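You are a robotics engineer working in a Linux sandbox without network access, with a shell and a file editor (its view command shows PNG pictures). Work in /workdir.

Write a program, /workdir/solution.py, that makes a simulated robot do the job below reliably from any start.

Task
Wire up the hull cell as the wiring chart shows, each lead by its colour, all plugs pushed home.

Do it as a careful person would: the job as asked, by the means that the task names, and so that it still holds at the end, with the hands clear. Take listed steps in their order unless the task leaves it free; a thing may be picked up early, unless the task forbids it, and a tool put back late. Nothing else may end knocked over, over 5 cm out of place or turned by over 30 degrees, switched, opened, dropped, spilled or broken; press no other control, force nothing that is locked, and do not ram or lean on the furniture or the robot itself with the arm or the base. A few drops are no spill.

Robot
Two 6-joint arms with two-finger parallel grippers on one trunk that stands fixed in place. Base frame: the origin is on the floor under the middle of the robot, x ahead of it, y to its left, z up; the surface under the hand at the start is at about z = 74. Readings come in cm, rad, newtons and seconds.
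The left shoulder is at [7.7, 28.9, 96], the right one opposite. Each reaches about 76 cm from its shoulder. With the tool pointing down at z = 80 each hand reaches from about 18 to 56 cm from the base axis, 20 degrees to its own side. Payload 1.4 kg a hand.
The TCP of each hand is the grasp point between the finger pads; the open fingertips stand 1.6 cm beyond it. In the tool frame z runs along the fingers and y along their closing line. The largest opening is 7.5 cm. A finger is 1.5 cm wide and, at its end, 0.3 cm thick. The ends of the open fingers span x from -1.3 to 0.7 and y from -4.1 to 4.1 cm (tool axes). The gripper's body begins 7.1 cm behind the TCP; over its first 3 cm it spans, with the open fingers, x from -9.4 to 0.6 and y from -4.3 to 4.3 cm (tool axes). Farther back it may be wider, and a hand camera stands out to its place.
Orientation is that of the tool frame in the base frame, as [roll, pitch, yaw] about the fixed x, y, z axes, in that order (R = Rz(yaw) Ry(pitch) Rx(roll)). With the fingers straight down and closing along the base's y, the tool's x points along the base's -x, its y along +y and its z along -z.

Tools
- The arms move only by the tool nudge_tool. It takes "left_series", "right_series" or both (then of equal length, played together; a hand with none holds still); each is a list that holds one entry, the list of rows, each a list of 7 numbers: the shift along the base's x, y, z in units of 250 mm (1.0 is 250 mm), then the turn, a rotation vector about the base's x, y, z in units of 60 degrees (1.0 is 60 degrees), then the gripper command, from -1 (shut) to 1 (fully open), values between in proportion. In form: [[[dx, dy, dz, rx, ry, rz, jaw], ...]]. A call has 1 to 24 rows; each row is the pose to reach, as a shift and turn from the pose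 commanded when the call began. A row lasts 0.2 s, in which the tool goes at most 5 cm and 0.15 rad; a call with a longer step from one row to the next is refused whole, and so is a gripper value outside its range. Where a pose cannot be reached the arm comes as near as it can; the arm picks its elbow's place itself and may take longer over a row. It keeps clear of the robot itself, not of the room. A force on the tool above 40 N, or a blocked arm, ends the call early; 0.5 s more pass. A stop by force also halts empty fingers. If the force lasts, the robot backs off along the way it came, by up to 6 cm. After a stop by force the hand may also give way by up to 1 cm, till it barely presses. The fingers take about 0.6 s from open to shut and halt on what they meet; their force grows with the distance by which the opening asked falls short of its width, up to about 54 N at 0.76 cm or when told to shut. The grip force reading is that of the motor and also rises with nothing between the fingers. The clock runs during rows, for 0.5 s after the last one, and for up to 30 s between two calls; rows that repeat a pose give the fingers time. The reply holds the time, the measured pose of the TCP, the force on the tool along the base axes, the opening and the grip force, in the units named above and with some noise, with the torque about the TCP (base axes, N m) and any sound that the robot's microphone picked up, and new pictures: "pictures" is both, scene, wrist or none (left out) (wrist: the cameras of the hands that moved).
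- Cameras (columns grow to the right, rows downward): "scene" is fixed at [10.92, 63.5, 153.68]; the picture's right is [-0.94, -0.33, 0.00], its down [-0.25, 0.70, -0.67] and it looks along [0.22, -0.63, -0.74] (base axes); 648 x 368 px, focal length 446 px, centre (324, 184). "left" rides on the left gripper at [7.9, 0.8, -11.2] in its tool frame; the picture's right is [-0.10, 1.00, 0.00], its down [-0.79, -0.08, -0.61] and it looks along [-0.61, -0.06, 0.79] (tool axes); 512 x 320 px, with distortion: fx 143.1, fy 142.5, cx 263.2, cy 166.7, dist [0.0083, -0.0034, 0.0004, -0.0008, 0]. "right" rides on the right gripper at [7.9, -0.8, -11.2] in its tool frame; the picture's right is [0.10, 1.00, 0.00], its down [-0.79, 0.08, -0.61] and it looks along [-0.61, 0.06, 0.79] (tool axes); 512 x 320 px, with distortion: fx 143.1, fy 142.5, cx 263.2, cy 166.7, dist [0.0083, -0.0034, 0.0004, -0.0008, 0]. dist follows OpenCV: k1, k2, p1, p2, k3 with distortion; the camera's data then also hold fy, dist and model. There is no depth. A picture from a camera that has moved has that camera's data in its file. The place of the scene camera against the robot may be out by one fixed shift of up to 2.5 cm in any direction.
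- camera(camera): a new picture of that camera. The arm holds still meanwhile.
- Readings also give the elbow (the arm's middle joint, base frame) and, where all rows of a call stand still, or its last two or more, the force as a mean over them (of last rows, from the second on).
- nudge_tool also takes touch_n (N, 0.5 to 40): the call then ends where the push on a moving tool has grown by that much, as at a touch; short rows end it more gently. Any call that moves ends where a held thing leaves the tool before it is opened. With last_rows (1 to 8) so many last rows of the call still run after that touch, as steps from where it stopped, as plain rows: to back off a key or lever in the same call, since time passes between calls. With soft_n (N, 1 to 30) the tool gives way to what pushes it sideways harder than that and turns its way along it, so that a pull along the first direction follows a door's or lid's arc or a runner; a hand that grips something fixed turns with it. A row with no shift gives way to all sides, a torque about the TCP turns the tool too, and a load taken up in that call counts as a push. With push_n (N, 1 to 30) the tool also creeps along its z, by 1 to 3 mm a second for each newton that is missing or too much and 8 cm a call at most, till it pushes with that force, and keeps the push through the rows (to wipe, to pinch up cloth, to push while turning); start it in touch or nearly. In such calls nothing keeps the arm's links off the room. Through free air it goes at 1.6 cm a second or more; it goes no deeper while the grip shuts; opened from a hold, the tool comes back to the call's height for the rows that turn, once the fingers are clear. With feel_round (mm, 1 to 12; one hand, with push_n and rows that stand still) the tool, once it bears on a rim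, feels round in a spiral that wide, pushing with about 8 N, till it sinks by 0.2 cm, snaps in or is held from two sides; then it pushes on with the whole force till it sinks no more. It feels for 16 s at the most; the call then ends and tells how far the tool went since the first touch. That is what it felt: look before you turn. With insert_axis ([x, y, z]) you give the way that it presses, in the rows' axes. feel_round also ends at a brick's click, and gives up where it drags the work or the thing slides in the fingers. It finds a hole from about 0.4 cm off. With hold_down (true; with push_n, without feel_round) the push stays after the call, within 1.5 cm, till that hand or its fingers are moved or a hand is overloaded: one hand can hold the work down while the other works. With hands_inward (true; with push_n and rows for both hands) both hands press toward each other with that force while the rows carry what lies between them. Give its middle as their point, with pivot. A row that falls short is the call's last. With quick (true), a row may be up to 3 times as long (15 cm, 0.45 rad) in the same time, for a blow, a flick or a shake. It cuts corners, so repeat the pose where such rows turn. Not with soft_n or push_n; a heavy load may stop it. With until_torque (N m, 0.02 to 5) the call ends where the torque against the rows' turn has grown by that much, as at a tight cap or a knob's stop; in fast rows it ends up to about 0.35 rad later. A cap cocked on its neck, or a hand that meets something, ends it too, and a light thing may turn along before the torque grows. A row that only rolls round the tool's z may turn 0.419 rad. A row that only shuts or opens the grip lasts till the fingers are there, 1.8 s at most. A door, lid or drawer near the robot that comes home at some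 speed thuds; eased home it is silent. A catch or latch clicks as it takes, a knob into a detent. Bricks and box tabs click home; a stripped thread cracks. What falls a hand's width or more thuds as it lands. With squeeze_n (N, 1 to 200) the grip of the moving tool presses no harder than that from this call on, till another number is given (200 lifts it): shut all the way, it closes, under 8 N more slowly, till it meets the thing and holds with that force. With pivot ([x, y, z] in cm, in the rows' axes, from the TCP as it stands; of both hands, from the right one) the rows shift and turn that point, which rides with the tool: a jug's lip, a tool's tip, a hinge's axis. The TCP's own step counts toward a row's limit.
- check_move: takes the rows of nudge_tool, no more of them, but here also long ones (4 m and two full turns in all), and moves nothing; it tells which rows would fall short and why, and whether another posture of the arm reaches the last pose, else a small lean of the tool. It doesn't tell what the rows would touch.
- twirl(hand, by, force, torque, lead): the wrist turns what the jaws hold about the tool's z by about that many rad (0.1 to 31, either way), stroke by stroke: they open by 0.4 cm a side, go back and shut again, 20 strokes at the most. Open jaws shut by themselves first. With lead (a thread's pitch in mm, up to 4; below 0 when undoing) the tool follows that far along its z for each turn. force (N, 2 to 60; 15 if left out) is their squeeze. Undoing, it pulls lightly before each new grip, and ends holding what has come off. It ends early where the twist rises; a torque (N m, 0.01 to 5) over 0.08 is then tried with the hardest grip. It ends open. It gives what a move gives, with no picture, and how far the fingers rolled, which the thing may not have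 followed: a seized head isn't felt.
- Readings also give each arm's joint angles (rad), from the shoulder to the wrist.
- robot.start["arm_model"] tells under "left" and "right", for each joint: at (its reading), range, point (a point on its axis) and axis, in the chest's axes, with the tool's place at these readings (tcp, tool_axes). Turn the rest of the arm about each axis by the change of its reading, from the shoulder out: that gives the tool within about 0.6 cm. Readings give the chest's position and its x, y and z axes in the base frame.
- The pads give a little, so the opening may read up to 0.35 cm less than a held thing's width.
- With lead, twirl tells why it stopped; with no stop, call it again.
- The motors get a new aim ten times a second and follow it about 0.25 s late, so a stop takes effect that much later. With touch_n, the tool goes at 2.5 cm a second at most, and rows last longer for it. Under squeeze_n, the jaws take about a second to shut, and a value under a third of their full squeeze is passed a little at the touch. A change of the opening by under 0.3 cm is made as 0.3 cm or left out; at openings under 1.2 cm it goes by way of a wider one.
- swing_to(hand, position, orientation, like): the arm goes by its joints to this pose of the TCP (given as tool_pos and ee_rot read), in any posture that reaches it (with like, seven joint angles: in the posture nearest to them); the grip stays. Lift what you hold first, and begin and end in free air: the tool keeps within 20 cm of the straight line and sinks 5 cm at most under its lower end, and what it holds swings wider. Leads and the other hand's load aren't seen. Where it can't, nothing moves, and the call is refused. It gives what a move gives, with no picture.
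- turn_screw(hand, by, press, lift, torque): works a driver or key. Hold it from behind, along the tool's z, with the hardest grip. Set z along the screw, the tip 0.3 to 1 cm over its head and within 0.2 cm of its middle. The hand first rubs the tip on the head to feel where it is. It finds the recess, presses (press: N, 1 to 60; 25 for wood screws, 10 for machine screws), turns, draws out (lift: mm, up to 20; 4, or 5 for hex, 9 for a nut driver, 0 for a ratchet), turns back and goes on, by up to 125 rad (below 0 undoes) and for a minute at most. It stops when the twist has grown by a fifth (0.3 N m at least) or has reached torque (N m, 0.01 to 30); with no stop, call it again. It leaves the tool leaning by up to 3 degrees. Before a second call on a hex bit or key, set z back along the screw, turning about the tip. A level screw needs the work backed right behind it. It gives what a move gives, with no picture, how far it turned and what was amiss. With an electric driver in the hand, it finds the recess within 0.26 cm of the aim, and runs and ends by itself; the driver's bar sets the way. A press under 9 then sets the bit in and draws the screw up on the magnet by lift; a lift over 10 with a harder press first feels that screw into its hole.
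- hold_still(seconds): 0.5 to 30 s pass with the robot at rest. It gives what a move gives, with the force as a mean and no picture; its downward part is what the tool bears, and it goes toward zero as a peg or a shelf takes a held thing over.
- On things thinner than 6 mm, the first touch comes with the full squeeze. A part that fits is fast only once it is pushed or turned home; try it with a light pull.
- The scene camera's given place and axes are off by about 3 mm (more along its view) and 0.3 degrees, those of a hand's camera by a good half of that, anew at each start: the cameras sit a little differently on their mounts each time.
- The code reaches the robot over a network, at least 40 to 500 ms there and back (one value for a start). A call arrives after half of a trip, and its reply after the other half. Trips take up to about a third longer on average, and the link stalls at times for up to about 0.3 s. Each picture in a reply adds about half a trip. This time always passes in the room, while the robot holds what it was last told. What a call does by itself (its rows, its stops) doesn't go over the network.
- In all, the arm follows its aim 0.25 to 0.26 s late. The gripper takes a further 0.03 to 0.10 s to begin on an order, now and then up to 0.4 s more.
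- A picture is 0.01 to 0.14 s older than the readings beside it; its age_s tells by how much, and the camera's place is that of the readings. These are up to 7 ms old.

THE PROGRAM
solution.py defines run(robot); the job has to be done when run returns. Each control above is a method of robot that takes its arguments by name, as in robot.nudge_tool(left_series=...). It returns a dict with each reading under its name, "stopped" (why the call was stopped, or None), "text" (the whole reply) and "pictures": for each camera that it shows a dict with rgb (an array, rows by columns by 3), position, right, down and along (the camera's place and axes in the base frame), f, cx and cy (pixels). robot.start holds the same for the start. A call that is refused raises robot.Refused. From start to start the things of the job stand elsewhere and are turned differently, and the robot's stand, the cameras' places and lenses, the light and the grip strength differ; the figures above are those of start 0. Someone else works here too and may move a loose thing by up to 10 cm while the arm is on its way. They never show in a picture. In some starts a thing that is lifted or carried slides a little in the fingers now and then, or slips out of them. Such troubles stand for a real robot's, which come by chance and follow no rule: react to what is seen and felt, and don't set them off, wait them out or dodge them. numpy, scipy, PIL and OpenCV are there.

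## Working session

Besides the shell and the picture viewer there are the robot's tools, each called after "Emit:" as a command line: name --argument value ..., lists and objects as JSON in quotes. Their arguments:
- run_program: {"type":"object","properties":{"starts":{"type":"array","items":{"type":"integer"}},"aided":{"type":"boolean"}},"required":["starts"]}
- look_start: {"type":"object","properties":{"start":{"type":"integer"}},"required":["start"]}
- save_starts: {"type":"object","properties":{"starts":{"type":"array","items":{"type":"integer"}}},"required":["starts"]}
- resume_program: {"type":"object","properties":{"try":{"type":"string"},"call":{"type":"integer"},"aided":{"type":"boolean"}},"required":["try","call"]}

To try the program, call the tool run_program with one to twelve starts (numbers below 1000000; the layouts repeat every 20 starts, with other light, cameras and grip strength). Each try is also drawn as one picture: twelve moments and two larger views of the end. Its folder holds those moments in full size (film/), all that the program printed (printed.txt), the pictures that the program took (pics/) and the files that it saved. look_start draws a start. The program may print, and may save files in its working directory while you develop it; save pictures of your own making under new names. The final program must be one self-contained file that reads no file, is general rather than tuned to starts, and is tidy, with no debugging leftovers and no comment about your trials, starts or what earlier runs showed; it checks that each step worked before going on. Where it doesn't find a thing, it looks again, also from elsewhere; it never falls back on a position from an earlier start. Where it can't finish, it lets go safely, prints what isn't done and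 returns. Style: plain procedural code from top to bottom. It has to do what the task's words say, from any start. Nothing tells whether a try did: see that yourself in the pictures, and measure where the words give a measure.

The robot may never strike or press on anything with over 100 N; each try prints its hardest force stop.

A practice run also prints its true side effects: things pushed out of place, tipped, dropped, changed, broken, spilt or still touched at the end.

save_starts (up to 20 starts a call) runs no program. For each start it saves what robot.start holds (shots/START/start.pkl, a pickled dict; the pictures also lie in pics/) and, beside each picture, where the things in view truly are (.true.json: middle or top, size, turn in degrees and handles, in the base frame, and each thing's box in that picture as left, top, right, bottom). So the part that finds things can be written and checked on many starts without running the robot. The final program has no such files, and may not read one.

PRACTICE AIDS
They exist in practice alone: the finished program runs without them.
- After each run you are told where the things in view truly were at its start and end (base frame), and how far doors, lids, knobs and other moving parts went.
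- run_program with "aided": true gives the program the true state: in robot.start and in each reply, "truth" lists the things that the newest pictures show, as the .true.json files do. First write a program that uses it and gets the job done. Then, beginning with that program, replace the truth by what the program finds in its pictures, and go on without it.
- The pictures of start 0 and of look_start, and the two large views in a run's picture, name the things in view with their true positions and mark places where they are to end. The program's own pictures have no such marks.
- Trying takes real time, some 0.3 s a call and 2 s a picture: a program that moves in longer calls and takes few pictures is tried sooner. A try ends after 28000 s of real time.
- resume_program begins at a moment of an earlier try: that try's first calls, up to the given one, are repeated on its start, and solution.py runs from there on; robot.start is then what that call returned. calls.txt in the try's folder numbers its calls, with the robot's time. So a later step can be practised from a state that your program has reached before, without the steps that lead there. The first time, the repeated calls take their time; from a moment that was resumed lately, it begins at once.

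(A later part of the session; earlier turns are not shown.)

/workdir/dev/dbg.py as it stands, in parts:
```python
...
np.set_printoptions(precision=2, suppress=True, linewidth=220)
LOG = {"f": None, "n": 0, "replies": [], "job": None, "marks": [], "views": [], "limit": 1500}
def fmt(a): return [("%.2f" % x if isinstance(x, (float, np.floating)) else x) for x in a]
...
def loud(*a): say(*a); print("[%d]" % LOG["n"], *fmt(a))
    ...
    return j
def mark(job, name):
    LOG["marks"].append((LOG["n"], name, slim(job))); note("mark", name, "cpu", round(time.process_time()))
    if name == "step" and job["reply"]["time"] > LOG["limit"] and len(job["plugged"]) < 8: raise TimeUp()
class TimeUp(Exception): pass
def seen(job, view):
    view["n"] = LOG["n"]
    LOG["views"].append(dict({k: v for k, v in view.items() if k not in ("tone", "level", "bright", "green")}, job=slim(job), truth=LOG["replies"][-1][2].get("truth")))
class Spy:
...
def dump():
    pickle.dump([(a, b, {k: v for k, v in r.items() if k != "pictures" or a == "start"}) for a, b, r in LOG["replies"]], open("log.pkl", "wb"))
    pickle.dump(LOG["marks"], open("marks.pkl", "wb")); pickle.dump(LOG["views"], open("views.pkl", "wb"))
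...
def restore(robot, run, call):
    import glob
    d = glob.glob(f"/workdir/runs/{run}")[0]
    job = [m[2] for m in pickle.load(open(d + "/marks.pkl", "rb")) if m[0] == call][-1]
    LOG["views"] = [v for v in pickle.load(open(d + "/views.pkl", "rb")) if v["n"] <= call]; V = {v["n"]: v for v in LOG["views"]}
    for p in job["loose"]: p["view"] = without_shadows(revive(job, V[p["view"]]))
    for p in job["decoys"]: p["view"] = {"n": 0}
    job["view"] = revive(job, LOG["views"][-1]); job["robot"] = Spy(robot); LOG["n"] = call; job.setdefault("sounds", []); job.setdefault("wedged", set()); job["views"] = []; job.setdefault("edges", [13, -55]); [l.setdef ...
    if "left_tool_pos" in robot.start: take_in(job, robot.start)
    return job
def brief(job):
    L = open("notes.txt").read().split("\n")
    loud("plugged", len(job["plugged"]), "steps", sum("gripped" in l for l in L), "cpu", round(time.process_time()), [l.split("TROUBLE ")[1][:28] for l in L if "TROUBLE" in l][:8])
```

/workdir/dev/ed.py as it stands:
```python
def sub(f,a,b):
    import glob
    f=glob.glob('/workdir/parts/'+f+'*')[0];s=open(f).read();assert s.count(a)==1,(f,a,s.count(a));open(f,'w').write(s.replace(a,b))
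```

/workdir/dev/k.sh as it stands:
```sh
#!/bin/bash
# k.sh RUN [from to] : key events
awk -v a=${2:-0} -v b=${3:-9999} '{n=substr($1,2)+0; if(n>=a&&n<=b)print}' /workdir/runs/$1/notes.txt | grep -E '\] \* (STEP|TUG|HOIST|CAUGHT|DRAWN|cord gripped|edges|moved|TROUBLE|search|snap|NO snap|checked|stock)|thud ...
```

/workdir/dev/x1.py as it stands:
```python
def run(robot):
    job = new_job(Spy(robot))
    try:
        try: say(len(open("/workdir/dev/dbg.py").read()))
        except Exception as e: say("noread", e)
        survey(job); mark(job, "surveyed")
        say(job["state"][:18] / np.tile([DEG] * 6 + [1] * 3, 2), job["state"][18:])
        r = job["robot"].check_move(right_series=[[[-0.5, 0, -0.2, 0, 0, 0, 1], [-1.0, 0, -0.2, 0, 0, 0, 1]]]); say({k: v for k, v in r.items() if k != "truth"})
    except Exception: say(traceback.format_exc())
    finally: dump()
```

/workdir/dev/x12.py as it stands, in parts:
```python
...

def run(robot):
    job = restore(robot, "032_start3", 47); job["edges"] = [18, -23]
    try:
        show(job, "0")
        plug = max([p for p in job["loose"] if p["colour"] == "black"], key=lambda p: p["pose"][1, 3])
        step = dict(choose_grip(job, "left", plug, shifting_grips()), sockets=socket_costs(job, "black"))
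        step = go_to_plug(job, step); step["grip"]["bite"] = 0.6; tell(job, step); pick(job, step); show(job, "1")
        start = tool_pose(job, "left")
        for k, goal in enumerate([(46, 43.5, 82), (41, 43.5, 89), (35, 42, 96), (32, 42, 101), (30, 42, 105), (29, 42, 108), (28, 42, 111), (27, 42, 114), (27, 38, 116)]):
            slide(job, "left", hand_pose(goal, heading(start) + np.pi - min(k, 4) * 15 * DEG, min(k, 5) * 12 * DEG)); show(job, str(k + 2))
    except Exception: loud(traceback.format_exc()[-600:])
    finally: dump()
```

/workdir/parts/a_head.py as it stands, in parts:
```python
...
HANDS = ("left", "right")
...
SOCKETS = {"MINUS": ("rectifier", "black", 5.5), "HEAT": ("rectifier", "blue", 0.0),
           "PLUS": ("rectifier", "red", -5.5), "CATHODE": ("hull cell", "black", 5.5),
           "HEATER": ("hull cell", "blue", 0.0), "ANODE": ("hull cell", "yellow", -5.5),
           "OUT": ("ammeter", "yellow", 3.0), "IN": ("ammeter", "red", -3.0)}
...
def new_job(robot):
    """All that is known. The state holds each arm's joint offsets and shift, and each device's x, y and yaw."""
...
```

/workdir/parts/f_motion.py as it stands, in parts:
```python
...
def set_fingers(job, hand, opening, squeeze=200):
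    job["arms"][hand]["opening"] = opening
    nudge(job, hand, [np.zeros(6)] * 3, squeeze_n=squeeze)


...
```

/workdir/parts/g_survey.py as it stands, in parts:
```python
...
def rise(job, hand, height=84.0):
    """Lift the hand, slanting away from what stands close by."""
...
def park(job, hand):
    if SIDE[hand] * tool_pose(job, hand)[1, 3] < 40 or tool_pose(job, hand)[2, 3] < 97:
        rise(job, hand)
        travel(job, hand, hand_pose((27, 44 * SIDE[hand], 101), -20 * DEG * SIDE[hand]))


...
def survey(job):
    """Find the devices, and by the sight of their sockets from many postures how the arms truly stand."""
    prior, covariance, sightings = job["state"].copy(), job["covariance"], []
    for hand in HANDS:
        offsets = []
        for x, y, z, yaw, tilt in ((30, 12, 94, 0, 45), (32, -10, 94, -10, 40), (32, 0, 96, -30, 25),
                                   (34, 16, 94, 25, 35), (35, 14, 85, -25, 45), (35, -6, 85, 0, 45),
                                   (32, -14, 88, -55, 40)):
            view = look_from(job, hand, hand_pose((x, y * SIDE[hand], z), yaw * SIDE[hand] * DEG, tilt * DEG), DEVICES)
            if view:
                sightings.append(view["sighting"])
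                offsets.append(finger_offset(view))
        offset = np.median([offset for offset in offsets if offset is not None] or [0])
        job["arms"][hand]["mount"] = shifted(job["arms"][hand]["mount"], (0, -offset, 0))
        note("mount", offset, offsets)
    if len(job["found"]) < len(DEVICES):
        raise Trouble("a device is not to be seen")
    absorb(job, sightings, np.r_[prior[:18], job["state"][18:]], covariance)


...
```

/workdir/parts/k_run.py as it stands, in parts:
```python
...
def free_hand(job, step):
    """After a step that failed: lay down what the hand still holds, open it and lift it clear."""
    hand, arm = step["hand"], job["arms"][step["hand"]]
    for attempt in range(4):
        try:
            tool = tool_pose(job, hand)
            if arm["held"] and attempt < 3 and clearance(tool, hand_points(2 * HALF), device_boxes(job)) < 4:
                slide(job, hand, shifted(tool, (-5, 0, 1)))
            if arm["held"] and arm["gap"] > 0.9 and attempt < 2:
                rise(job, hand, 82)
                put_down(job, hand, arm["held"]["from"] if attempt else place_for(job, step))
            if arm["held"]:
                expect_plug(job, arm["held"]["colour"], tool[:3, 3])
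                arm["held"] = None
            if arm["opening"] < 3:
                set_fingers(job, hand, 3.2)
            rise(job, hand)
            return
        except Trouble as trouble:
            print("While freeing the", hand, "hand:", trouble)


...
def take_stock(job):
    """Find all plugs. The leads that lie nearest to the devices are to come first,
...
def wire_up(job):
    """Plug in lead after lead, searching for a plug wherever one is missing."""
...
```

```bash
cd /workdir/dev; cat > /tmp/e2.py <<'E'
from ed import sub
sub('k', '''                set_fingers(job, hand, 3.2)
            rise(job, hand)
''', '''                set_fingers(job, hand, max(arm["gap"] + 1.5, 3.2))
            rise(job, hand)
''')
open('/workdir/parts/k_run.py','a').write('''
def run(robot):
    job = new_job(robot)
    try:
        survey(job)
        take_stock(job)
        wire_up(job)
    except Trouble as trouble:
        print("Had to stop:", trouble)
    for hand in HANDS:
        try:
            park(job, hand)
        except Trouble as trouble:
            print("The", hand, "hand is not parked:", trouble)
    for socket, (device, colour, _) in SOCKETS.items():
        if socket not in job["plugged"]:
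            print("Not done: there is no", colour, "plug in", socket, "of the", device)
        elif socket in job["wedged"]:
            print("Not done: the", colour, "plug in", socket, "of the", device, "is not pushed home")
    if len(job["plugged"] - job["wedged"]) == len(SOCKETS):
        print("All leads are wired as the chart shows, and each plug has snapped home.")
''')
E
PYTHONPATH=. python /tmp/e2.py; tail -c 300 ../parts/k_run.py | head -3; grep -n -B3 "^def run" ../parts/k_run.py
cat > full.py <<'E'

final_run = run
def run(robot):
    try: final_run(Spy(robot))
    except TimeUp: loud("time is up")
    except Exception: loud(traceback.format_exc()[-600:])
    finally: dump(); brief(LOG["job"])
E
python - <<'E'
s=open('/workdir/dev/dbg.py').read()
s=s.replace('''def mark(job, name):
''','''def mark(job, name):
    LOG["job"] = job
''').replace('''def seen(job, view):
''','''def seen(job, view):
    LOG["job"] = job
''').replace('''("drawn", False))];''','''("drawn", False), ("long_end", 39))]; [a.setdefault("stopped", False) for a in job["arms"].values()];''').replace('"limit": 1500','"limit": 1700')
open('/workdir/dev/dbg.py','w').write(s)
E
sed -i 's/^    if len(job\["found"\]) < len(DEVICES):/&/' ../parts/g_survey.py; cd ..; ./mk.sh full; grep -n "devices" dev/tr.py | head -3
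```

```text
", device)
        elif socket in job["wedged"]:
            print("Not done: the", colour, "plug in", socket, "of the", device, "is not pushed home")
119-
120-
121-
122:def run(robot):
```

Emit:
run_program --starts '[42,43,57,45,40,41,24,26,27,28,32,34]' --aided true

```text
start 42: the program ran to its end; ended at 1042 s after 417 calls; force stops 0; side effects: none; picture: runs/043_start42/film.png
truly, at the start (base frame, cm): red lead middle [21.0, 4.7, 74.3]; red plug middle [23.7, 32.3, 74.7], turned 58.0 degrees; red plug middle [18.1, -22.8, 74.7], turned 92.0 degrees; yellow lead middle [24.9, -0.2, 74.3]; yellow plug middle [27.5, 19.3, 74.7], turned 115.0 degrees; yellow plug middle [22.4, -19.7, 74.7], turned 92.0 degrees; black lead middle [31.0, 7.5, 74.3]; black plug middle [28.7, 31.1, 74.7], turned 77.0 degrees; black plug middle [33.2, -16.1, 74.7], turned 89.0 degrees; blue lead middle [33.9, -8.7, 74.3]; blue plug middle [33.4, 15.0, 74.7], turned 95.0 degrees; blue plug middle [34.5, -32.4, 74.7], turned 94.0 degrees; ammeter middle [50.1, -23.2, 80.4], turned -102.0 degrees; hull cell middle [52.8, -4.9, 81.1], turned -97.0 degrees; rectifier middle [49.7, 18.3, 79.1], turned -72.0 degrees; green specimen middle [33.5, 41.0, 75.2], turned 58.0 degrees
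truly, at the end (base frame, cm): red lead middle [30.4, -7.7, 75.7]; red plug middle [42.6, 10.2, 78.2], turned 1.0 degrees; red plug middle [42.9, -24.4, 78.2], turned 123.0 degrees; yellow lead middle [34.3, -11.7, 76.1]; yellow plug middle [44.9, -9.4, 78.2], turned 54.0 degrees; yellow plug middle [44.4, -18.6, 78.2], turned 83.0 degrees; black lead middle [31.4, 7.7, 76.1]; black plug middle [39.2, 20.7, 78.2], turned 90.0 degrees; black plug middle [46.3, 1.5, 78.2], turned 158.0 degrees; blue lead middle [31.3, 4.8, 75.9]; blue plug middle [40.9, 15.4, 78.2], turned 75.0 degrees; blue plug middle [45.6, -4.0, 78.2], turned 147.0 degrees; green specimen middle [33.5, 41.0, 75.2], turned 58.0 degrees; black specimen middle [33.5, 47.0, 75.2], turned -90.0 degrees; thread guard middle [25.0, 56.5, 75.0], turned 180.0 degrees; green specimen middle [40.5, 41.0, 75.2], turned -53.0 degrees
All leads are wired as the chart shows, and each plug has snapped home.
[417] plugged 8 steps 12 cpu 33 ["the fingers didn't shut on t", "this hand can't take the plu"]

start 43: the program ran to its end; ended at 1024 s after 460 calls; force stops 0; side effects: none; picture: runs/043_start43/film.png
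truly, at the start (base frame, cm): red lead middle [28.5, 11.0, 74.3]; red plug middle [29.1, 38.6, 74.7], turned 62.0 degrees; red plug middle [27.6, -16.7, 74.7], turned 96.0 degrees; yellow lead middle [32.6, 5.1, 74.3]; yellow plug middle [33.3, 24.8, 74.7], turned 121.0 degrees; yellow plug middle [32.1, -14.6, 74.7], turned 98.0 degrees; black lead middle [47.0, 23.0, 74.3]; black plug middle [50.0, 46.5, 74.8], turned 82.0 degrees; black plug middle [43.9, -0.5, 74.7], turned 82.0 degrees; blue lead middle [41.1, 7.7, 74.3]; blue plug middle [41.6, 31.4, 74.7], turned 93.0 degrees; blue plug middle [40.7, -16.0, 74.7], turned 93.0 degrees; rectifier middle [53.9, 31.0, 79.2], turned -83.0 degrees; hull cell middle [53.8, 11.0, 81.1], turned -89.0 degrees; ammeter middle [55.2, -7.6, 80.4], turned -97.0 degrees; green specimen middle [38.5, 56.0, 75.2], turned 58.0 degrees
truly, at the end (base frame, cm): red lead middle [34.1, 4.6, 75.8]; red plug middle [45.2, 22.4, 78.3], turned -57.0 degrees; red plug middle [48.1, -9.8, 78.2], turned 89.0 degrees; yellow lead middle [37.5, 2.9, 76.2]; yellow plug middle [46.6, 5.4, 78.2], turned -62.0 degrees; yellow plug middle [48.8, -3.9, 78.2], turned 88.0 degrees; black lead middle [41.7, 30.1, 75.2]; black plug middle [42.5, 33.1, 78.3], turned 147.0 degrees; black plug middle [46.4, 16.4, 78.2], turned -129.0 degrees; blue lead middle [33.8, 15.9, 75.9]; blue plug middle [43.8, 27.8, 78.3], turned -72.0 degrees; blue plug middle [46.5, 10.9, 78.2], turned 104.0 degrees; green specimen middle [38.5, 56.0, 75.2], turned 58.0 degrees; black specimen middle [38.5, 62.0, 75.2], turned -90.0 degrees; green specimen middle [45.5, 56.0, 75.2], turned -53.0 degrees; red specimen middle [45.5, 62.0, 75.2], turned 95.0 degrees
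All leads are wired as the chart shows, and each plug has snapped home.
[460] plugged 8 steps 15 cpu 39 ["the fingers didn't shut on t", "this hand can't take the plu"]

start 57: the program ran to its end; ended at 889 s after 383 calls; force stops 0; side effects: none; picture: runs/043_start57/film.png
truly, at the start (base frame, cm): red lead middle [21.5, 8.4, 74.3]; red plug middle [25.0, 35.9, 74.7], turned 56.0 degrees; red plug middle [17.8, -19.0, 74.7], turned 90.0 degrees; yellow lead middle [24.1, -2.0, 74.3]; yellow plug middle [25.8, 17.6, 74.7], turned 118.0 degrees; yellow plug middle [22.6, -21.7, 74.7], turned 95.0 degrees; black lead middle [30.8, 14.1, 74.3]; black plug middle [29.2, 37.7, 74.7], turned 75.0 degrees; black plug middle [32.3, -9.6, 74.7], turned 87.0 degrees; blue lead middle [35.6, -0.1, 74.3]; blue plug middle [36.5, 23.6, 74.7], turned 92.0 degrees; blue plug middle [34.8, -23.7, 74.7], turned 90.0 degrees; rectifier middle [49.1, 21.9, 79.1], turned -74.0 degrees; ammeter middle [53.3, -16.6, 80.4], turned -82.0 degrees; hull cell middle [50.5, 1.0, 81.1], turned -90.0 degrees; green specimen middle [33.5, 46.0, 75.2], turned 58.0 degrees
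truly, at the end (base frame, cm): red lead middle [32.7, -5.8, 76.1]; red plug middle [41.7, 14.1, 78.2], turned -67.0 degrees; red plug middle [47.0, -20.5, 78.2], turned 144.0 degrees; yellow lead middle [34.3, -10.4, 76.1]; yellow plug middle [43.2, -4.5, 78.2], turned 31.0 degrees; yellow plug middle [46.2, -14.5, 78.2], turned 112.0 degrees; black lead middle [29.2, 12.7, 76.1]; black plug middle [38.7, 24.6, 78.2], turned 42.0 degrees; black plug middle [43.2, 6.5, 78.2], turned -131.0 degrees; blue lead middle [29.6, 9.1, 75.9]; blue plug middle [40.2, 19.4, 78.2], turned 96.0 degrees; blue plug middle [43.2, 1.0, 78.2], turned 97.0 degrees; green specimen middle [33.5, 46.0, 75.2], turned 58.0 degrees; black specimen middle [33.5, 52.0, 75.2], turned -90.0 degrees; green specimen middle [40.5, 46.0, 75.2], turned -53.0 degrees; red specimen middle [40.5, 52.0, 75.2], turned 95.0 degrees
All leads are wired as the chart shows, and each plug has snapped home.
[383] plugged 8 steps 10 cpu 31 ["this hand can't take the plu", 'left hand out of reach, appr']

start 45: the program ran to its end; ended at 999 s after 408 calls; force stops 0; side effects: none; picture: runs/043_start45/film.png
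truly, at the start (base frame, cm): red lead middle [31.4, 10.6, 74.4]; red plug middle [38.2, 37.0, 74.7], turned 66.0 degrees; red plug middle [26.6, -16.0, 74.7], turned 116.0 degrees; yellow lead middle [29.8, 5.1, 74.4]; yellow plug middle [32.2, 23.9, 74.7], turned 46.0 degrees; yellow plug middle [32.9, -14.2, 74.7], turned 76.0 degrees; black lead middle [32.2, 10.0, 74.3]; black plug middle [28.6, 33.4, 74.7], turned 95.0 degrees; black plug middle [36.4, -13.3, 74.7], turned 77.0 degrees; blue lead middle [39.5, -1.8, 74.3]; blue plug middle [42.6, 21.7, 74.7], turned 86.0 degrees; blue plug middle [36.6, -25.3, 74.7], turned 87.0 degrees; rectifier middle [55.5, 23.7, 79.1], turned -73.0 degrees; ammeter middle [55.0, -17.0, 80.4], turned -90.0 degrees; hull cell middle [57.1, 0.9, 81.1], turned -99.0 degrees; green specimen middle [38.5, 46.0, 75.2], turned 58.0 degrees
truly, at the end (base frame, cm): red lead middle [37.2, -3.1, 75.7]; red plug middle [48.2, 15.7, 78.2], turned -14.0 degrees; red plug middle [48.2, -20.0, 78.2], turned -135.0 degrees; yellow lead middle [38.6, -7.5, 76.1]; yellow plug middle [49.6, -4.0, 78.2], turned 0.0 degrees; yellow plug middle [48.2, -14.0, 78.2], turned 137.0 degrees; black lead middle [39.3, 10.7, 76.4]; black plug middle [44.9, 26.2, 78.2], turned 15.0 degrees; black plug middle [50.8, 6.9, 78.2], turned -145.0 degrees; blue lead middle [36.7, 9.3, 75.7]; blue plug middle [46.6, 20.9, 78.2], turned 80.0 degrees; blue plug middle [50.2, 1.4, 78.2], turned 97.0 degrees; green specimen middle [38.5, 46.0, 75.2], turned 58.0 degrees; black specimen middle [38.5, 52.0, 75.2], turned -90.0 degrees; thread guard middle [30.0, 61.5, 75.0], turned -180.0 degrees; green specimen middle [45.5, 46.0, 75.2], turned -53.0 degrees
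All leads are wired as the chart shows, and each plug has snapped home.
[408] plugged 8 steps 9 cpu 31 []

start 40: the program ran to its end; ended at 871 s after 389 calls; force stops 0; side effects: none; picture: runs/043_start40/film.png
truly, at the start (base frame, cm): red lead middle [19.5, -0.8, 74.3]; red plug middle [18.5, 26.9, 74.7], turned 66.0 degrees; red plug middle [20.2, -28.5, 74.7], turned 100.0 degrees; yellow lead middle [23.6, 3.4, 74.3]; yellow plug middle [23.0, 23.1, 74.7], turned 125.0 degrees; yellow plug middle [24.3, -16.3, 74.7], turned 101.0 degrees; black lead middle [43.1, 14.0, 74.3]; black plug middle [46.4, 37.5, 74.7], turned 7.0 degrees; black plug middle [39.7, -9.4, 74.7], turned 56.0 degrees; blue lead middle [35.3, 2.8, 74.3]; blue plug middle [34.0, 26.4, 74.7], turned 97.0 degrees; blue plug middle [36.7, -20.9, 74.7], turned 95.0 degrees; ammeter middle [49.6, -18.5, 80.4], turned -106.0 degrees; rectifier middle [54.1, 21.0, 79.1], turned -87.0 degrees; hull cell middle [53.6, 1.4, 81.1], turned -91.0 degrees; green specimen middle [33.5, 46.0, 75.2], turned 58.0 degrees
truly, at the end (base frame, cm): red lead middle [31.5, -1.6, 75.8]; red plug middle [45.1, 14.9, 78.2], turned 67.0 degrees; red plug middle [42.2, -19.5, 78.2], turned -149.0 degrees; yellow lead middle [34.9, -6.3, 76.1]; yellow plug middle [46.2, -4.0, 78.2], turned -26.0 degrees; yellow plug middle [43.9, -13.7, 78.2], turned 96.0 degrees; black lead middle [33.6, 15.0, 75.9]; black plug middle [44.5, 25.9, 78.2], turned 74.0 degrees; black plug middle [46.4, 7.0, 78.2], turned 116.0 degrees; blue lead middle [33.5, 11.0, 76.0]; blue plug middle [44.7, 20.4, 78.2], turned -49.0 degrees; blue plug middle [46.3, 1.5, 78.2], turned 118.0 degrees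; green specimen middle [33.5, 46.0, 75.2], turned 58.0 degrees; black specimen middle [33.5, 52.0, 75.2], turned -90.0 degrees; green specimen middle [40.5, 46.0, 75.2], turned -53.0 degrees; red specimen middle [40.5, 52.0, 75.2], turned 95.0 degrees
All leads are wired as the chart shows, and each plug has snapped home.
[389] plugged 8 steps 12 cpu 38 ["this hand can't take the plu", "this hand can't take the plu"]

start 41: the program ran to its end; ended at 828 s after 366 calls; force stops 0; side effects: none; picture: runs/043_start41/film.png
truly, at the start (base frame, cm): red lead middle [36.9, 5.2, 74.4]; red plug middle [39.9, 32.6, 74.7], turned 93.0 degrees; red plug middle [31.5, -21.9, 74.7], turned 44.0 degrees; yellow lead middle [35.9, -3.8, 74.3]; yellow plug middle [33.2, 15.7, 74.7], turned 152.0 degrees; yellow plug middle [36.3, -23.4, 74.7], turned 79.0 degrees; black lead middle [38.9, -0.6, 74.4]; black plug middle [34.7, 22.5, 74.7], turned 102.0 degrees; black plug middle [40.5, -24.3, 74.7], turned 93.0 degrees; blue lead middle [45.7, 1.5, 74.3]; blue plug middle [46.0, 25.2, 74.7], turned 94.0 degrees; blue plug middle [45.6, -22.2, 74.7], turned 92.0 degrees; rectifier middle [61.2, 17.7, 79.1], turned -84.0 degrees; ammeter middle [59.3, -23.9, 80.4], turned -111.0 degrees; green specimen middle [43.5, 41.0, 75.2], turned 58.0 degrees; hull cell middle [61.0, -3.6, 81.1], turned -88.0 degrees
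truly, at the end (base frame, cm): red lead middle [41.2, -3.4, 75.8]; red plug middle [52.5, 11.3, 78.2], turned -68.0 degrees; red plug middle [51.8, -24.3, 78.2], turned -111.0 degrees; yellow lead middle [43.5, -12.6, 76.3]; yellow plug middle [53.9, -9.3, 78.2], turned -33.0 degrees; yellow plug middle [53.9, -18.7, 78.2], turned 167.0 degrees; black lead middle [42.1, 7.9, 76.3]; black plug middle [51.4, 22.2, 78.2], turned 67.0 degrees; black plug middle [53.5, 1.7, 78.2], turned 121.0 degrees; blue lead middle [41.7, 3.7, 76.0]; blue plug middle [51.9, 16.7, 78.2], turned -33.0 degrees; blue plug middle [53.7, -3.8, 78.2], turned 100.0 degrees; thread guard middle [35.0, 56.5, 75.0], turned 180.0 degrees; green specimen middle [43.5, 41.0, 75.2], turned 58.0 degrees; black specimen middle [43.5, 47.0, 75.2], turned -90.0 degrees; green specimen middle [50.5, 41.0, 75.2], turned -53.0 degrees
All leads are wired as the chart shows, and each plug has snapped home.
[366] plugged 8 steps 11 cpu 30 []

start 24: the program ran to its end; ended at 850 s after 371 calls; force stops 0; side effects: none; picture: runs/043_start24/film.png
truly, at the start (base frame, cm): red lead middle [29.8, 2.5, 74.3]; red plug middle [31.4, 30.1, 74.7], turned 61.0 degrees; red plug middle [28.1, -25.2, 74.7], turned 94.0 degrees; yellow lead middle [38.3, -7.0, 74.3]; yellow plug middle [40.3, 12.6, 74.7], turned 117.0 degrees; yellow plug middle [36.5, -26.6, 74.7], turned 94.0 degrees; black lead middle [42.0, 7.0, 74.3]; black plug middle [42.2, 30.7, 74.7], turned 71.0 degrees; black plug middle [41.7, -16.7, 74.7], turned 83.0 degrees; blue lead middle [45.2, -4.1, 74.3]; blue plug middle [48.7, 19.4, 74.7], turned 86.0 degrees; blue plug middle [41.9, -27.5, 74.7], turned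 84.0 degrees; hull cell middle [59.0, 0.7, 81.1], turned -88.0 degrees; rectifier middle [62.8, 22.4, 79.1], turned -81.0 degrees; green specimen middle [43.5, 46.0, 75.2], turned 58.0 degrees; ammeter middle [62.0, -17.0, 80.4], turned -81.0 degrees
truly, at the end (base frame, cm): red lead middle [43.9, -4.4, 76.3]; red plug middle [54.5, 15.5, 78.2], turned 123.0 degrees; red plug middle [55.8, -21.1, 78.2], turned 174.0 degrees; yellow lead middle [43.6, -11.8, 76.3]; yellow plug middle [51.9, -5.0, 78.2], turned 87.0 degrees; yellow plug middle [54.8, -15.2, 78.2], turned 99.0 degrees; black lead middle [40.4, 14.9, 75.8]; black plug middle [52.8, 26.4, 78.2], turned -45.0 degrees; black plug middle [51.5, 5.9, 78.2], turned 105.0 degrees; blue lead middle [41.1, 11.6, 75.9]; blue plug middle [53.6, 21.0, 78.2], turned -65.0 degrees; blue plug middle [51.7, 0.5, 78.2], turned -155.0 degrees; green specimen middle [43.5, 46.0, 75.2], turned 58.0 degrees; black specimen middle [43.5, 52.0, 75.2], turned -90.0 degrees; thread guard middle [35.0, 61.5, 75.0], turned -180.0 degrees; green specimen middle [50.5, 46.0, 75.2], turned -53.0 degrees
All leads are wired as the chart shows, and each plug has snapped home.
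[371] plugged 8 steps 12 cpu 30 ["this hand can't take the plu"]

start 26: the program ran to its end; ended at 798 s after 365 calls; force stops 0; side effects: none; picture: runs/043_start26/film.png
truly, at the start (base frame, cm): red lead middle [27.2, -9.8, 74.3]; red plug middle [28.2, 17.9, 74.7], turned 62.0 degrees; red plug middle [26.1, -37.5, 74.7], turned 96.0 degrees; yellow lead middle [31.2, -8.0, 74.3]; yellow plug middle [31.6, 11.7, 74.7], turned 122.0 degrees; yellow plug middle [31.0, -27.7, 74.7], turned 99.0 degrees; black lead middle [37.0, 1.2, 74.3]; black plug middle [35.2, 24.8, 74.7], turned 76.0 degrees; black plug middle [38.5, -22.5, 74.7], turned 87.0 degrees; blue lead middle [44.5, -13.6, 74.3]; blue plug middle [43.5, 10.1, 74.7], turned 97.0 degrees; blue plug middle [45.7, -37.3, 74.7], turned 95.0 degrees; ammeter middle [58.8, -27.6, 80.4], turned -81.0 degrees; rectifier middle [57.1, 11.4, 79.1], turned -80.0 degrees; hull cell middle [59.1, -10.0, 81.1], turned -86.0 degrees; green specimen middle [38.5, 36.0, 75.2], turned 58.0 degrees
truly, at the end (base frame, cm): red lead middle [39.6, -15.8, 75.9]; red plug middle [48.8, 4.3, 78.2], turned 50.0 degrees; red plug middle [52.6, -31.6, 78.2], turned 118.0 degrees; yellow lead middle [41.5, -20.8, 76.1]; yellow plug middle [52.2, -15.9, 78.2], turned 27.0 degrees; yellow plug middle [51.6, -25.7, 78.2], turned 106.0 degrees; black lead middle [37.6, 2.7, 76.1]; black plug middle [47.0, 15.2, 78.2], turned 56.0 degrees; black plug middle [51.4, -5.0, 78.2], turned 117.0 degrees; blue lead middle [38.1, -1.4, 75.9]; blue plug middle [47.9, 9.8, 78.2], turned 93.0 degrees; blue plug middle [51.8, -10.5, 78.2], turned -151.0 degrees; thread guard middle [30.0, 51.5,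 75.0], turned 180.0 degrees; black specimen middle [38.5, 42.0, 75.2], turned -90.0 degrees; green specimen middle [38.5, 36.0, 75.2], turned 58.0 degrees; red specimen middle [45.5, 42.0, 75.2], turned 95.0 degrees
All leads are wired as the chart shows, and each plug has snapped home.
[365] plugged 8 steps 10 cpu 27 []

start 27: the program ran to its end; ended at 975 s after 443 calls; force stops 0; side effects: none; picture: runs/043_start27/film.png
truly, at the start (base frame, cm): red lead middle [32.6, 7.1, 74.3]; red plug middle [36.4, 34.5, 74.7], turned 69.0 degrees; red plug middle [28.9, -20.4, 74.7], turned 88.0 degrees; yellow lead middle [35.4, -5.0, 74.3]; yellow plug middle [37.6, 14.5, 74.7], turned 102.0 degrees; yellow plug middle [35.0, -24.6, 74.7], turned 93.0 degrees; black lead middle [46.2, -3.1, 74.4]; black plug middle [51.2, 20.1, 74.7], turned -96.0 degrees; black plug middle [42.0, -26.4, 74.7], turned 72.0 degrees; blue lead middle [49.9, 6.8, 74.3]; blue plug middle [50.5, 30.5, 74.7], turned 82.0 degrees; blue plug middle [49.1, -16.9, 74.7], turned 99.0 degrees; ammeter middle [59.7, -17.7, 80.4], turned -95.0 degrees; rectifier middle [62.0, 21.0, 79.1], turned -87.0 degrees; hull cell middle [61.3, -0.5, 81.1], turned -88.0 degrees; green specimen middle [43.5, 46.0, 75.2], turned 58.0 degrees
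truly, at the end (base frame, cm): red lead middle [41.0, -2.3, 75.9]; red plug middle [53.0, 15.1, 78.2], turned 68.0 degrees; red plug middle [52.7, -20.0, 78.2], turned 167.0 degrees; yellow lead middle [43.3, -8.8, 76.2]; yellow plug middle [54.3, -6.2, 78.2], turned 94.0 degrees; yellow plug middle [53.3, -14.1, 78.2], turned -112.0 degrees; black lead middle [42.0, 12.9, 76.3]; black plug middle [52.5, 26.1, 78.2], turned -87.0 degrees; black plug middle [53.9, 4.8, 78.2], turned -88.0 degrees; blue lead middle [41.8, 10.3, 75.9]; blue plug middle [52.7, 20.6, 78.2], turned -69.0 degrees; blue plug middle [54.0, -0.7, 78.2], turned 106.0 degrees; green specimen middle [43.5, 46.0, 75.2], turned 58.0 degrees; black specimen middle [43.5, 52.0, 75.2], turned -90.0 degrees; thread guard middle [35.0, 61.5, 75.0], turned 180.0 degrees; green specimen middle [50.5, 46.0, 75.2], turned -53.0 degrees
All leads are wired as the chart shows, and each plug has snapped home.
[443] plugged 8 steps 14 cpu 37 []

start 28: the program ran to its end; ended at 1541 s after 694 calls; force stops 0; side effects: none; picture: runs/043_start28/film.png
truly, at the start (base frame, cm): red lead middle [23.3, 9.3, 74.3]; red plug middle [22.0, 36.9, 74.7], turned 84.0 degrees; red plug middle [24.3, -18.4, 74.7], turned 99.0 degrees; yellow lead middle [26.7, 14.2, 74.3]; yellow plug middle [31.8, 33.2, 74.7], turned 102.0 degrees; yellow plug middle [19.6, -4.1, 74.7], turned -116.0 degrees; black lead middle [35.7, 21.5, 74.3]; black plug middle [32.0, 44.9, 74.7], turned 77.0 degrees; black plug middle [39.1, -2.0, 74.7], turned 92.0 degrees; blue lead middle [42.6, 10.4, 74.3]; blue plug middle [40.5, 34.0, 74.7], turned 99.0 degrees; blue plug middle [44.9, -13.2, 74.7],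 turned 98.0 degrees; ammeter middle [54.2, -7.2, 80.4], turned -95.0 degrees; rectifier middle [55.4, 31.1, 79.1], turned -93.0 degrees; hull cell middle [53.6, 10.4, 81.1], turned -98.0 degrees; green specimen middle [38.5, 56.0, 75.2], turned 58.0 degrees
truly, at the end (base frame, cm): red lead middle [35.0, 7.9, 75.9]; red plug middle [45.9, 26.1, 78.2], turned -106.0 degrees; red plug middle [47.2, -9.6, 78.2], turned 127.0 degrees; yellow lead middle [36.3, 2.6, 76.1]; yellow plug middle [45.6, 6.1, 78.2], turned 72.0 degrees; yellow plug middle [47.7, -3.6, 78.2], turned 100.0 degrees; black lead middle [35.6, 29.7, 76.3]; black plug middle [46.4, 37.0, 78.2], turned 77.0 degrees; black plug middle [47.2, 17.0, 78.2], turned 81.0 degrees; blue lead middle [34.5, 23.1, 75.8]; blue plug middle [46.2, 31.5, 78.2], turned 60.0 degrees; blue plug middle [46.4, 11.6, 78.2], turned 112.0 degrees; green specimen middle [38.5, 56.0, 75.2], turned 58.0 degrees; black specimen middle [38.5, 62.0, 75.2], turned -90.0 degrees; green specimen middle [45.5, 56.0, 75.2], turned -53.0 degrees; red specimen middle [45.5, 62.0, 75.2], turned 95.0 degrees
All leads are wired as the chart shows, and each plug has snapped home.
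[694] plugged 8 steps 20 cpu 60 ["the plug won't go in", "the plug won't go in", "the fingers didn't shut on t", "this hand can't take the plu", "the fingers didn't shut on t"]

start 32: the program ran to its end; ended at 1041 s after 458 calls; force stops 1, the hardest at 40 N; side effects: none; picture: runs/043_start32/film.png
truly, at the start (base frame, cm): red lead middle [22.9, 1.3, 74.3]; red plug middle [23.8, 29.0, 74.7], turned 62.0 degrees; red plug middle [21.8, -26.3, 74.7], turned 96.0 degrees; yellow lead middle [30.9, -4.6, 74.3]; yellow plug middle [29.3, 15.0, 74.7], turned 128.0 degrees; yellow plug middle [32.8, -24.3, 74.7], turned 105.0 degrees; black lead middle [42.0, 1.5, 74.4]; black plug middle [47.3, 24.6, 74.7], turned -38.0 degrees; black plug middle [38.1, -21.9, 74.7], turned 75.0 degrees; blue lead middle [45.7, 8.1, 74.3]; blue plug middle [46.6, 30.8, 74.7], turned 35.0 degrees; blue plug middle [45.5, -14.7, 74.7], turned 42.0 degrees; rectifier middle [59.0, 16.6, 79.1], turned -86.0 degrees; ammeter middle [56.5, -25.6, 80.4], turned -122.0 degrees; hull cell middle [56.5, -4.3, 81.1], turned -88.0 degrees; green specimen middle [38.5, 41.0, 75.2], turned 58.0 degrees
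truly, at the end (base frame, cm): red lead middle [37.5, -6.0, 76.3]; red plug middle [49.1, -24.7, 78.2], turned 53.0 degrees; red plug middle [50.2, 10.4, 78.2], turned 98.0 degrees; yellow lead middle [40.6, -12.9, 76.2]; yellow plug middle [49.4, -10.1, 78.2], turned 49.0 degrees; yellow plug middle [52.3, -19.6, 78.2], turned -137.0 degrees; black lead middle [37.6, 9.2, 75.7]; black plug middle [49.4, 21.4, 78.2], turned -31.0 degrees; black plug middle [49.0, 0.9, 78.2], turned 117.0 degrees; blue lead middle [40.7, 9.0, 76.2]; blue plug middle [49.7, 15.9, 78.2], turned -65.0 degrees; blue plug middle [49.2, -4.6, 78.2], turned 98.0 degrees; green specimen middle [38.5, 41.0, 75.2], turned 58.0 degrees; black specimen middle [38.5, 47.0, 75.2], turned -90.0 degrees; thread guard middle [30.0, 56.5, 75.0], turned 180.0 degrees; green specimen middle [45.5, 41.0, 75.2], turned -53.0 degrees
All leads are wired as the chart shows, and each plug has snapped home.
[458] plugged 8 steps 13 cpu 40 ['stopped in row 5 (left hand)', "the fingers didn't shut on t", "this hand can't take the plu", "this hand can't take the plu"]

start 34: the program ran to its end; ended at 769 s after 358 calls; force stops 0; side effects: none; picture: runs/043_start34/film.png
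truly, at the start (base frame, cm): red lead middle [25.4, 23.2, 74.3]; red plug middle [23.4, 50.9, 74.7], turned 68.0 degrees; red plug middle [27.2, -4.4, 74.7], turned 102.0 degrees; yellow lead middle [31.0, 7.0, 74.3]; yellow plug middle [30.6, 26.7, 74.7], turned 124.0 degrees; yellow plug middle [31.6, -12.7, 74.7], turned 101.0 degrees; black lead middle [33.5, 13.2, 74.3]; black plug middle [30.7, 36.7, 74.7], turned 78.0 degrees; black plug middle [36.1, -10.4, 74.7], turned 90.0 degrees; blue lead middle [38.1, 17.3, 74.3]; blue plug middle [35.3, 40.8, 74.7], turned 101.0 degrees; blue plug middle [41.0, -6.3, 74.7], turned 99.0 degrees; rectifier middle [55.3, 31.3, 79.1], turned -89.0 degrees; hull cell middle [54.8, 11.3, 81.1], turned -88.0 degrees; green specimen middle [38.5, 56.0, 75.2], turned 58.0 degrees; green specimen middle [45.5, 56.0, 75.2], turned -53.0 degrees
truly, at the end (base frame, cm): red lead middle [38.4, 12.1, 76.7]; red plug middle [46.0, 25.7, 78.2], turned 75.0 degrees; red plug middle [48.3, -9.3, 78.2], turned 82.0 degrees; yellow lead middle [37.9, 1.8, 76.2]; yellow plug middle [47.7, 5.5, 78.2], turned 88.0 degrees; yellow plug middle [49.2, -3.3, 78.2], turned 89.0 degrees; black lead middle [36.5, 22.6, 76.0]; black plug middle [45.9, 36.7, 78.2], turned 67.0 degrees; black plug middle [47.3, 16.5, 78.2], turned -120.0 degrees; blue lead middle [35.0, 19.7, 75.9]; blue plug middle [46.0, 31.2, 78.2], turned 35.0 degrees; blue plug middle [47.5, 11.0, 78.2], turned 101.0 degrees; green specimen middle [38.5, 56.0, 75.2], turned 58.0 degrees; black specimen middle [38.5, 62.0, 75.2], turned -90.0 degrees; green specimen middle [45.5, 56.0, 75.2], turned -53.0 degrees; red specimen middle [45.5, 62.0, 75.2], turned 95.0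 degrees
All leads are wired as the chart shows, and each plug has snapped home.
[358] plugged 8 steps 10 cpu 28 []
```

```bash
cd /workdir; cat dev/tr.py; for s in 28 32 43; do for d in amm hul rec; do echo -n "$s $d: "; python dev/tr.py 043_start$s $d | tail -n +1 | (head -1; tail -1) | tr '\n' ' '; echo; done; done; dev/k.sh 043_start28 | grep -v search | cut -c1-110
```

```text
from lib import *
# tr.py RUN device : true pose whenever it changes
L=load(sys.argv[1]);last=None
for n,(a,b,r) in enumerate(L):
    for t in r.get('truth') or []:
        if t['name'] in DEVICES and t['name'].startswith(sys.argv[2]):
            p=true_device(t)*(1,1,1/DEG)
            if last is None or np.abs(p-last).max()>0.25:print(n,p.round(1),end=' | ');last=p
print()
28 amm: 0 [48.7 -6.7 -5. ] |  
28 hul: 0 [47.7 11.2 -8. ] | 243 [47.7 11.3 -9. ] |  
28 rec: 0 [47.4 31.5 -3. ] |  
32 amm: 0 [ 51.8 -22.7 -32. ] | 443 [ 51.8 -22.8 -31. ] |  
32 hul: 0 [50.5 -4.5  2. ] |  
32 rec: 0 [51. 16.  4.] |  
43 amm: 0 [49.7 -6.9 -7. ] |  
43 hul: 0 [47.8 10.9  1. ] |  
43 rec: 0 [46. 30.  7.] | 108 [45.  28.1 14. ] |  
[34] edges [np.float64(17.5), np.float64(-23.0)]
[39] stock ['blue', 'black', 'yellow', 'red'] 2 [('blue', [40.0, 34.0]), ('yellow', [31.0, 33.0]), ('red', [21
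[39] STEP yellow [31.27 33.11] 78 left shift [0, 0, 0] cost 2.50 share 0.97 r 26
[41] STEP yellow [31.22 33.04] 78 left shift [0, 0, 0] cost 2.50 share 0.91 r 21
[55] STEP yellow [36.21 31.2 ] 101 left shift [0, 0, 0] clutter 0.14 cost 4.20 share 0.97 r 23
[57] STEP yellow [36.22 31.14] 101 left shift [0, 0, 0] cost 3.50 share 0.95 r 21
[71] STEP blue [ 44.31 -13.05] -85 left HEATER [0, 46, 15] cost 1.50 share 0.93 r 32
[75] STEP blue [ 44.22 -13. ] -84 left HEATER [0, 46, 15] cost 1.50 share 0.92 r 20
[100] snap True
[105] STEP blue [42.97 46.97] 52 left HEAT [0, 46, 0] cost 0.00 share 0.92 r 31
[107] STEP blue [42.92 46.99] 52 left HEAT [12, 46, 0] clutter 0.13 cost 1.36 share 0.92 r 20
[129] snap True
[134] STEP black [31.48 44.54] 93 left MINUS [0, 46, 0] cost 0.00 share 0.98 r 23
[137] STEP black [31.57 44.72] 93 left MINUS [0, 46, 0] cost 0.00 share 0.98 r 21
[159] snap True
[164] STEP black [38.4 -1.32] -72 left CATHODE [0, 46, 0] cost 0.00 share 0.99 r 24
[169] STEP black [38.47 -1.34] -72 left CATHODE [0, 46, 0] cost 0.00 share 0.98 r 25
[184] TUG black [ 42.82 -10.89 74.7 ] 53 ('right', array([38.75, -1.75]), np.float64(3.3333333333333326))
[193] cord gripped 1.30 [27.12 12.73] [32.85 4.9 ]
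[201] STEP black [27.02 12.66] -44 left CATHODE [-25, 46, 0] cost 1.00 share 0.97 r 22
[205] STEP black [27.06 12.78] -44 left CATHODE [-25, 46, 0] cost 1.00 share 0.67 r 20
[248] NO snap False
[277] NO snap True
[280] TROUBLE the plug won't go in
[289] STEP black [30.41 5.92] -9 left shift [0, 0, 0] cost 3.50 share 0.93 r 21
[291] STEP black [30.33 6.43] -3 left shift [0, 0, 0] cost 2.50 share 0.99 r 21
[307] STEP black [32.62 1.62] -12 left shift [0, 0, 0] cost 4.50 share 1.00 r 24
[309] STEP black [32.63 1.74] -11 left shift [0, 0, 0] cost 3.50 share 0.99 r 21
[323] STEP black [32.75 7.42] 2 left shift [0, 0, 0] cost 5.50 share 0.97 r 23
[325] STEP black [32.79 7.51] 3 left shift [0, 0, 0] cost 4.50 share 0.99 r 21
[339] STEP black [29.68 5.33] -15 left shift [0, 0, 0] cost 6.50 share 0.99 r 22
[341] STEP black [29.86 5.45] -13 left shift [0, 0, 0] cost 5.50 share 0.98 r 21
[358] STEP black [32.61 1.66] -10 left shift [0, 0, 0] cost 7.50 share 0.97 r 25
[360] STEP black [32.61 1.44] -14 left CATHODE [-25, 46, -15] cost 4.00 share 0.98 r 21
[392] snap True
[395] STEP yellow [20.36 -6.56] -113 left OUT [-12, 46, 0] clutter 0.25 cost 4.89 share 1.06 r 23
[397] STEP yellow [20.25 -6.62] -113 left OUT [-12, 46, 0] clutter 0.24 cost 2.35 share 0.95 r 19
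[421] snap True
[427] STEP yellow [23.81 24.75] 111 right ANODE [25, 46, 0] clutter 0.50 cost 5.51 share 0.98 r 22
[432] STEP yellow [22.99 25.18] 110 right ANODE [-25, 46, 0] clutter 0.41 cost 4.68 share 0.96 r 18
[455] snap True
[458] STEP red [20.1 37.72] 92 left PLUS [0, 46, 15] clutter 0.03 cost 5.78 share 0.94 r 28
[462] STEP red [21.19 36.95] 99 left PLUS [0, 46, 15] clutter 0.04 cost 1.82 share 0.94 r 20
[505] NO snap False
[548] NO snap False
[550] TROUBLE the plug won't go in
[558] STEP red [ 23.4 -18.59] -88 left IN [0, 46, 0] cost 2.18 share 0.84 r 26
[564] STEP red [ 23.58 -13.35] -56 left IN [-25, 46, -15] cost 2.53 share 0.94 r 19
[570] TROUBLE the fingers didn't shut on the plug alone
[575] STEP red [ 23.82 -13.8 ] -58 right shift [0, -15, 0] cost 3.88 share 0.90 r 23
[579] TROUBLE this hand can't take the plug well
[579] STEP red [ 23.99 -13.74] -59 left IN [-25, 46, 0] cost 4.18 share 0.94 r 22
[584] STEP red [ 23.88 -13.87] -58 left IN [-25, 46, 0] cost 2.00 share 0.98 r 21
[616] snap True
[621] STEP red [26.46 30.73] 81 left PLUS [-12, 46, 0] clutter 0.56 cost 6.79 share 0.97 r 22
[623] STEP red [26.64 30.78] 80 left shift [0, 0, 0] high clutter 0.30 cost 6.05 share 0.97 r 21
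[629] TROUBLE the fingers didn't shut on the plug alone
[635] TUG red [26.52 30.68 74.75] 26 ('left', array([25.25, 23.5 ]), np.float64(2.6901296814390547))
[641] cord gripped 0.16 [35.97 12.7 ] [31.59 18.84]
[648] STEP red [37.54 20.48] 49 left PLUS [0, 46, 0] cost 1.50 share 0.88 r 26
[650] STEP red [37.67 20.47] 50 left PLUS [-12, 46, 0] clutter 0.12 cost 2.83 share 0.93 r 21
[662] moved rectifier 0.70 [ 0. 0.02 -0.02]
[679] snap True
[684] look_from there is no clear way
[693] checked set() []
```

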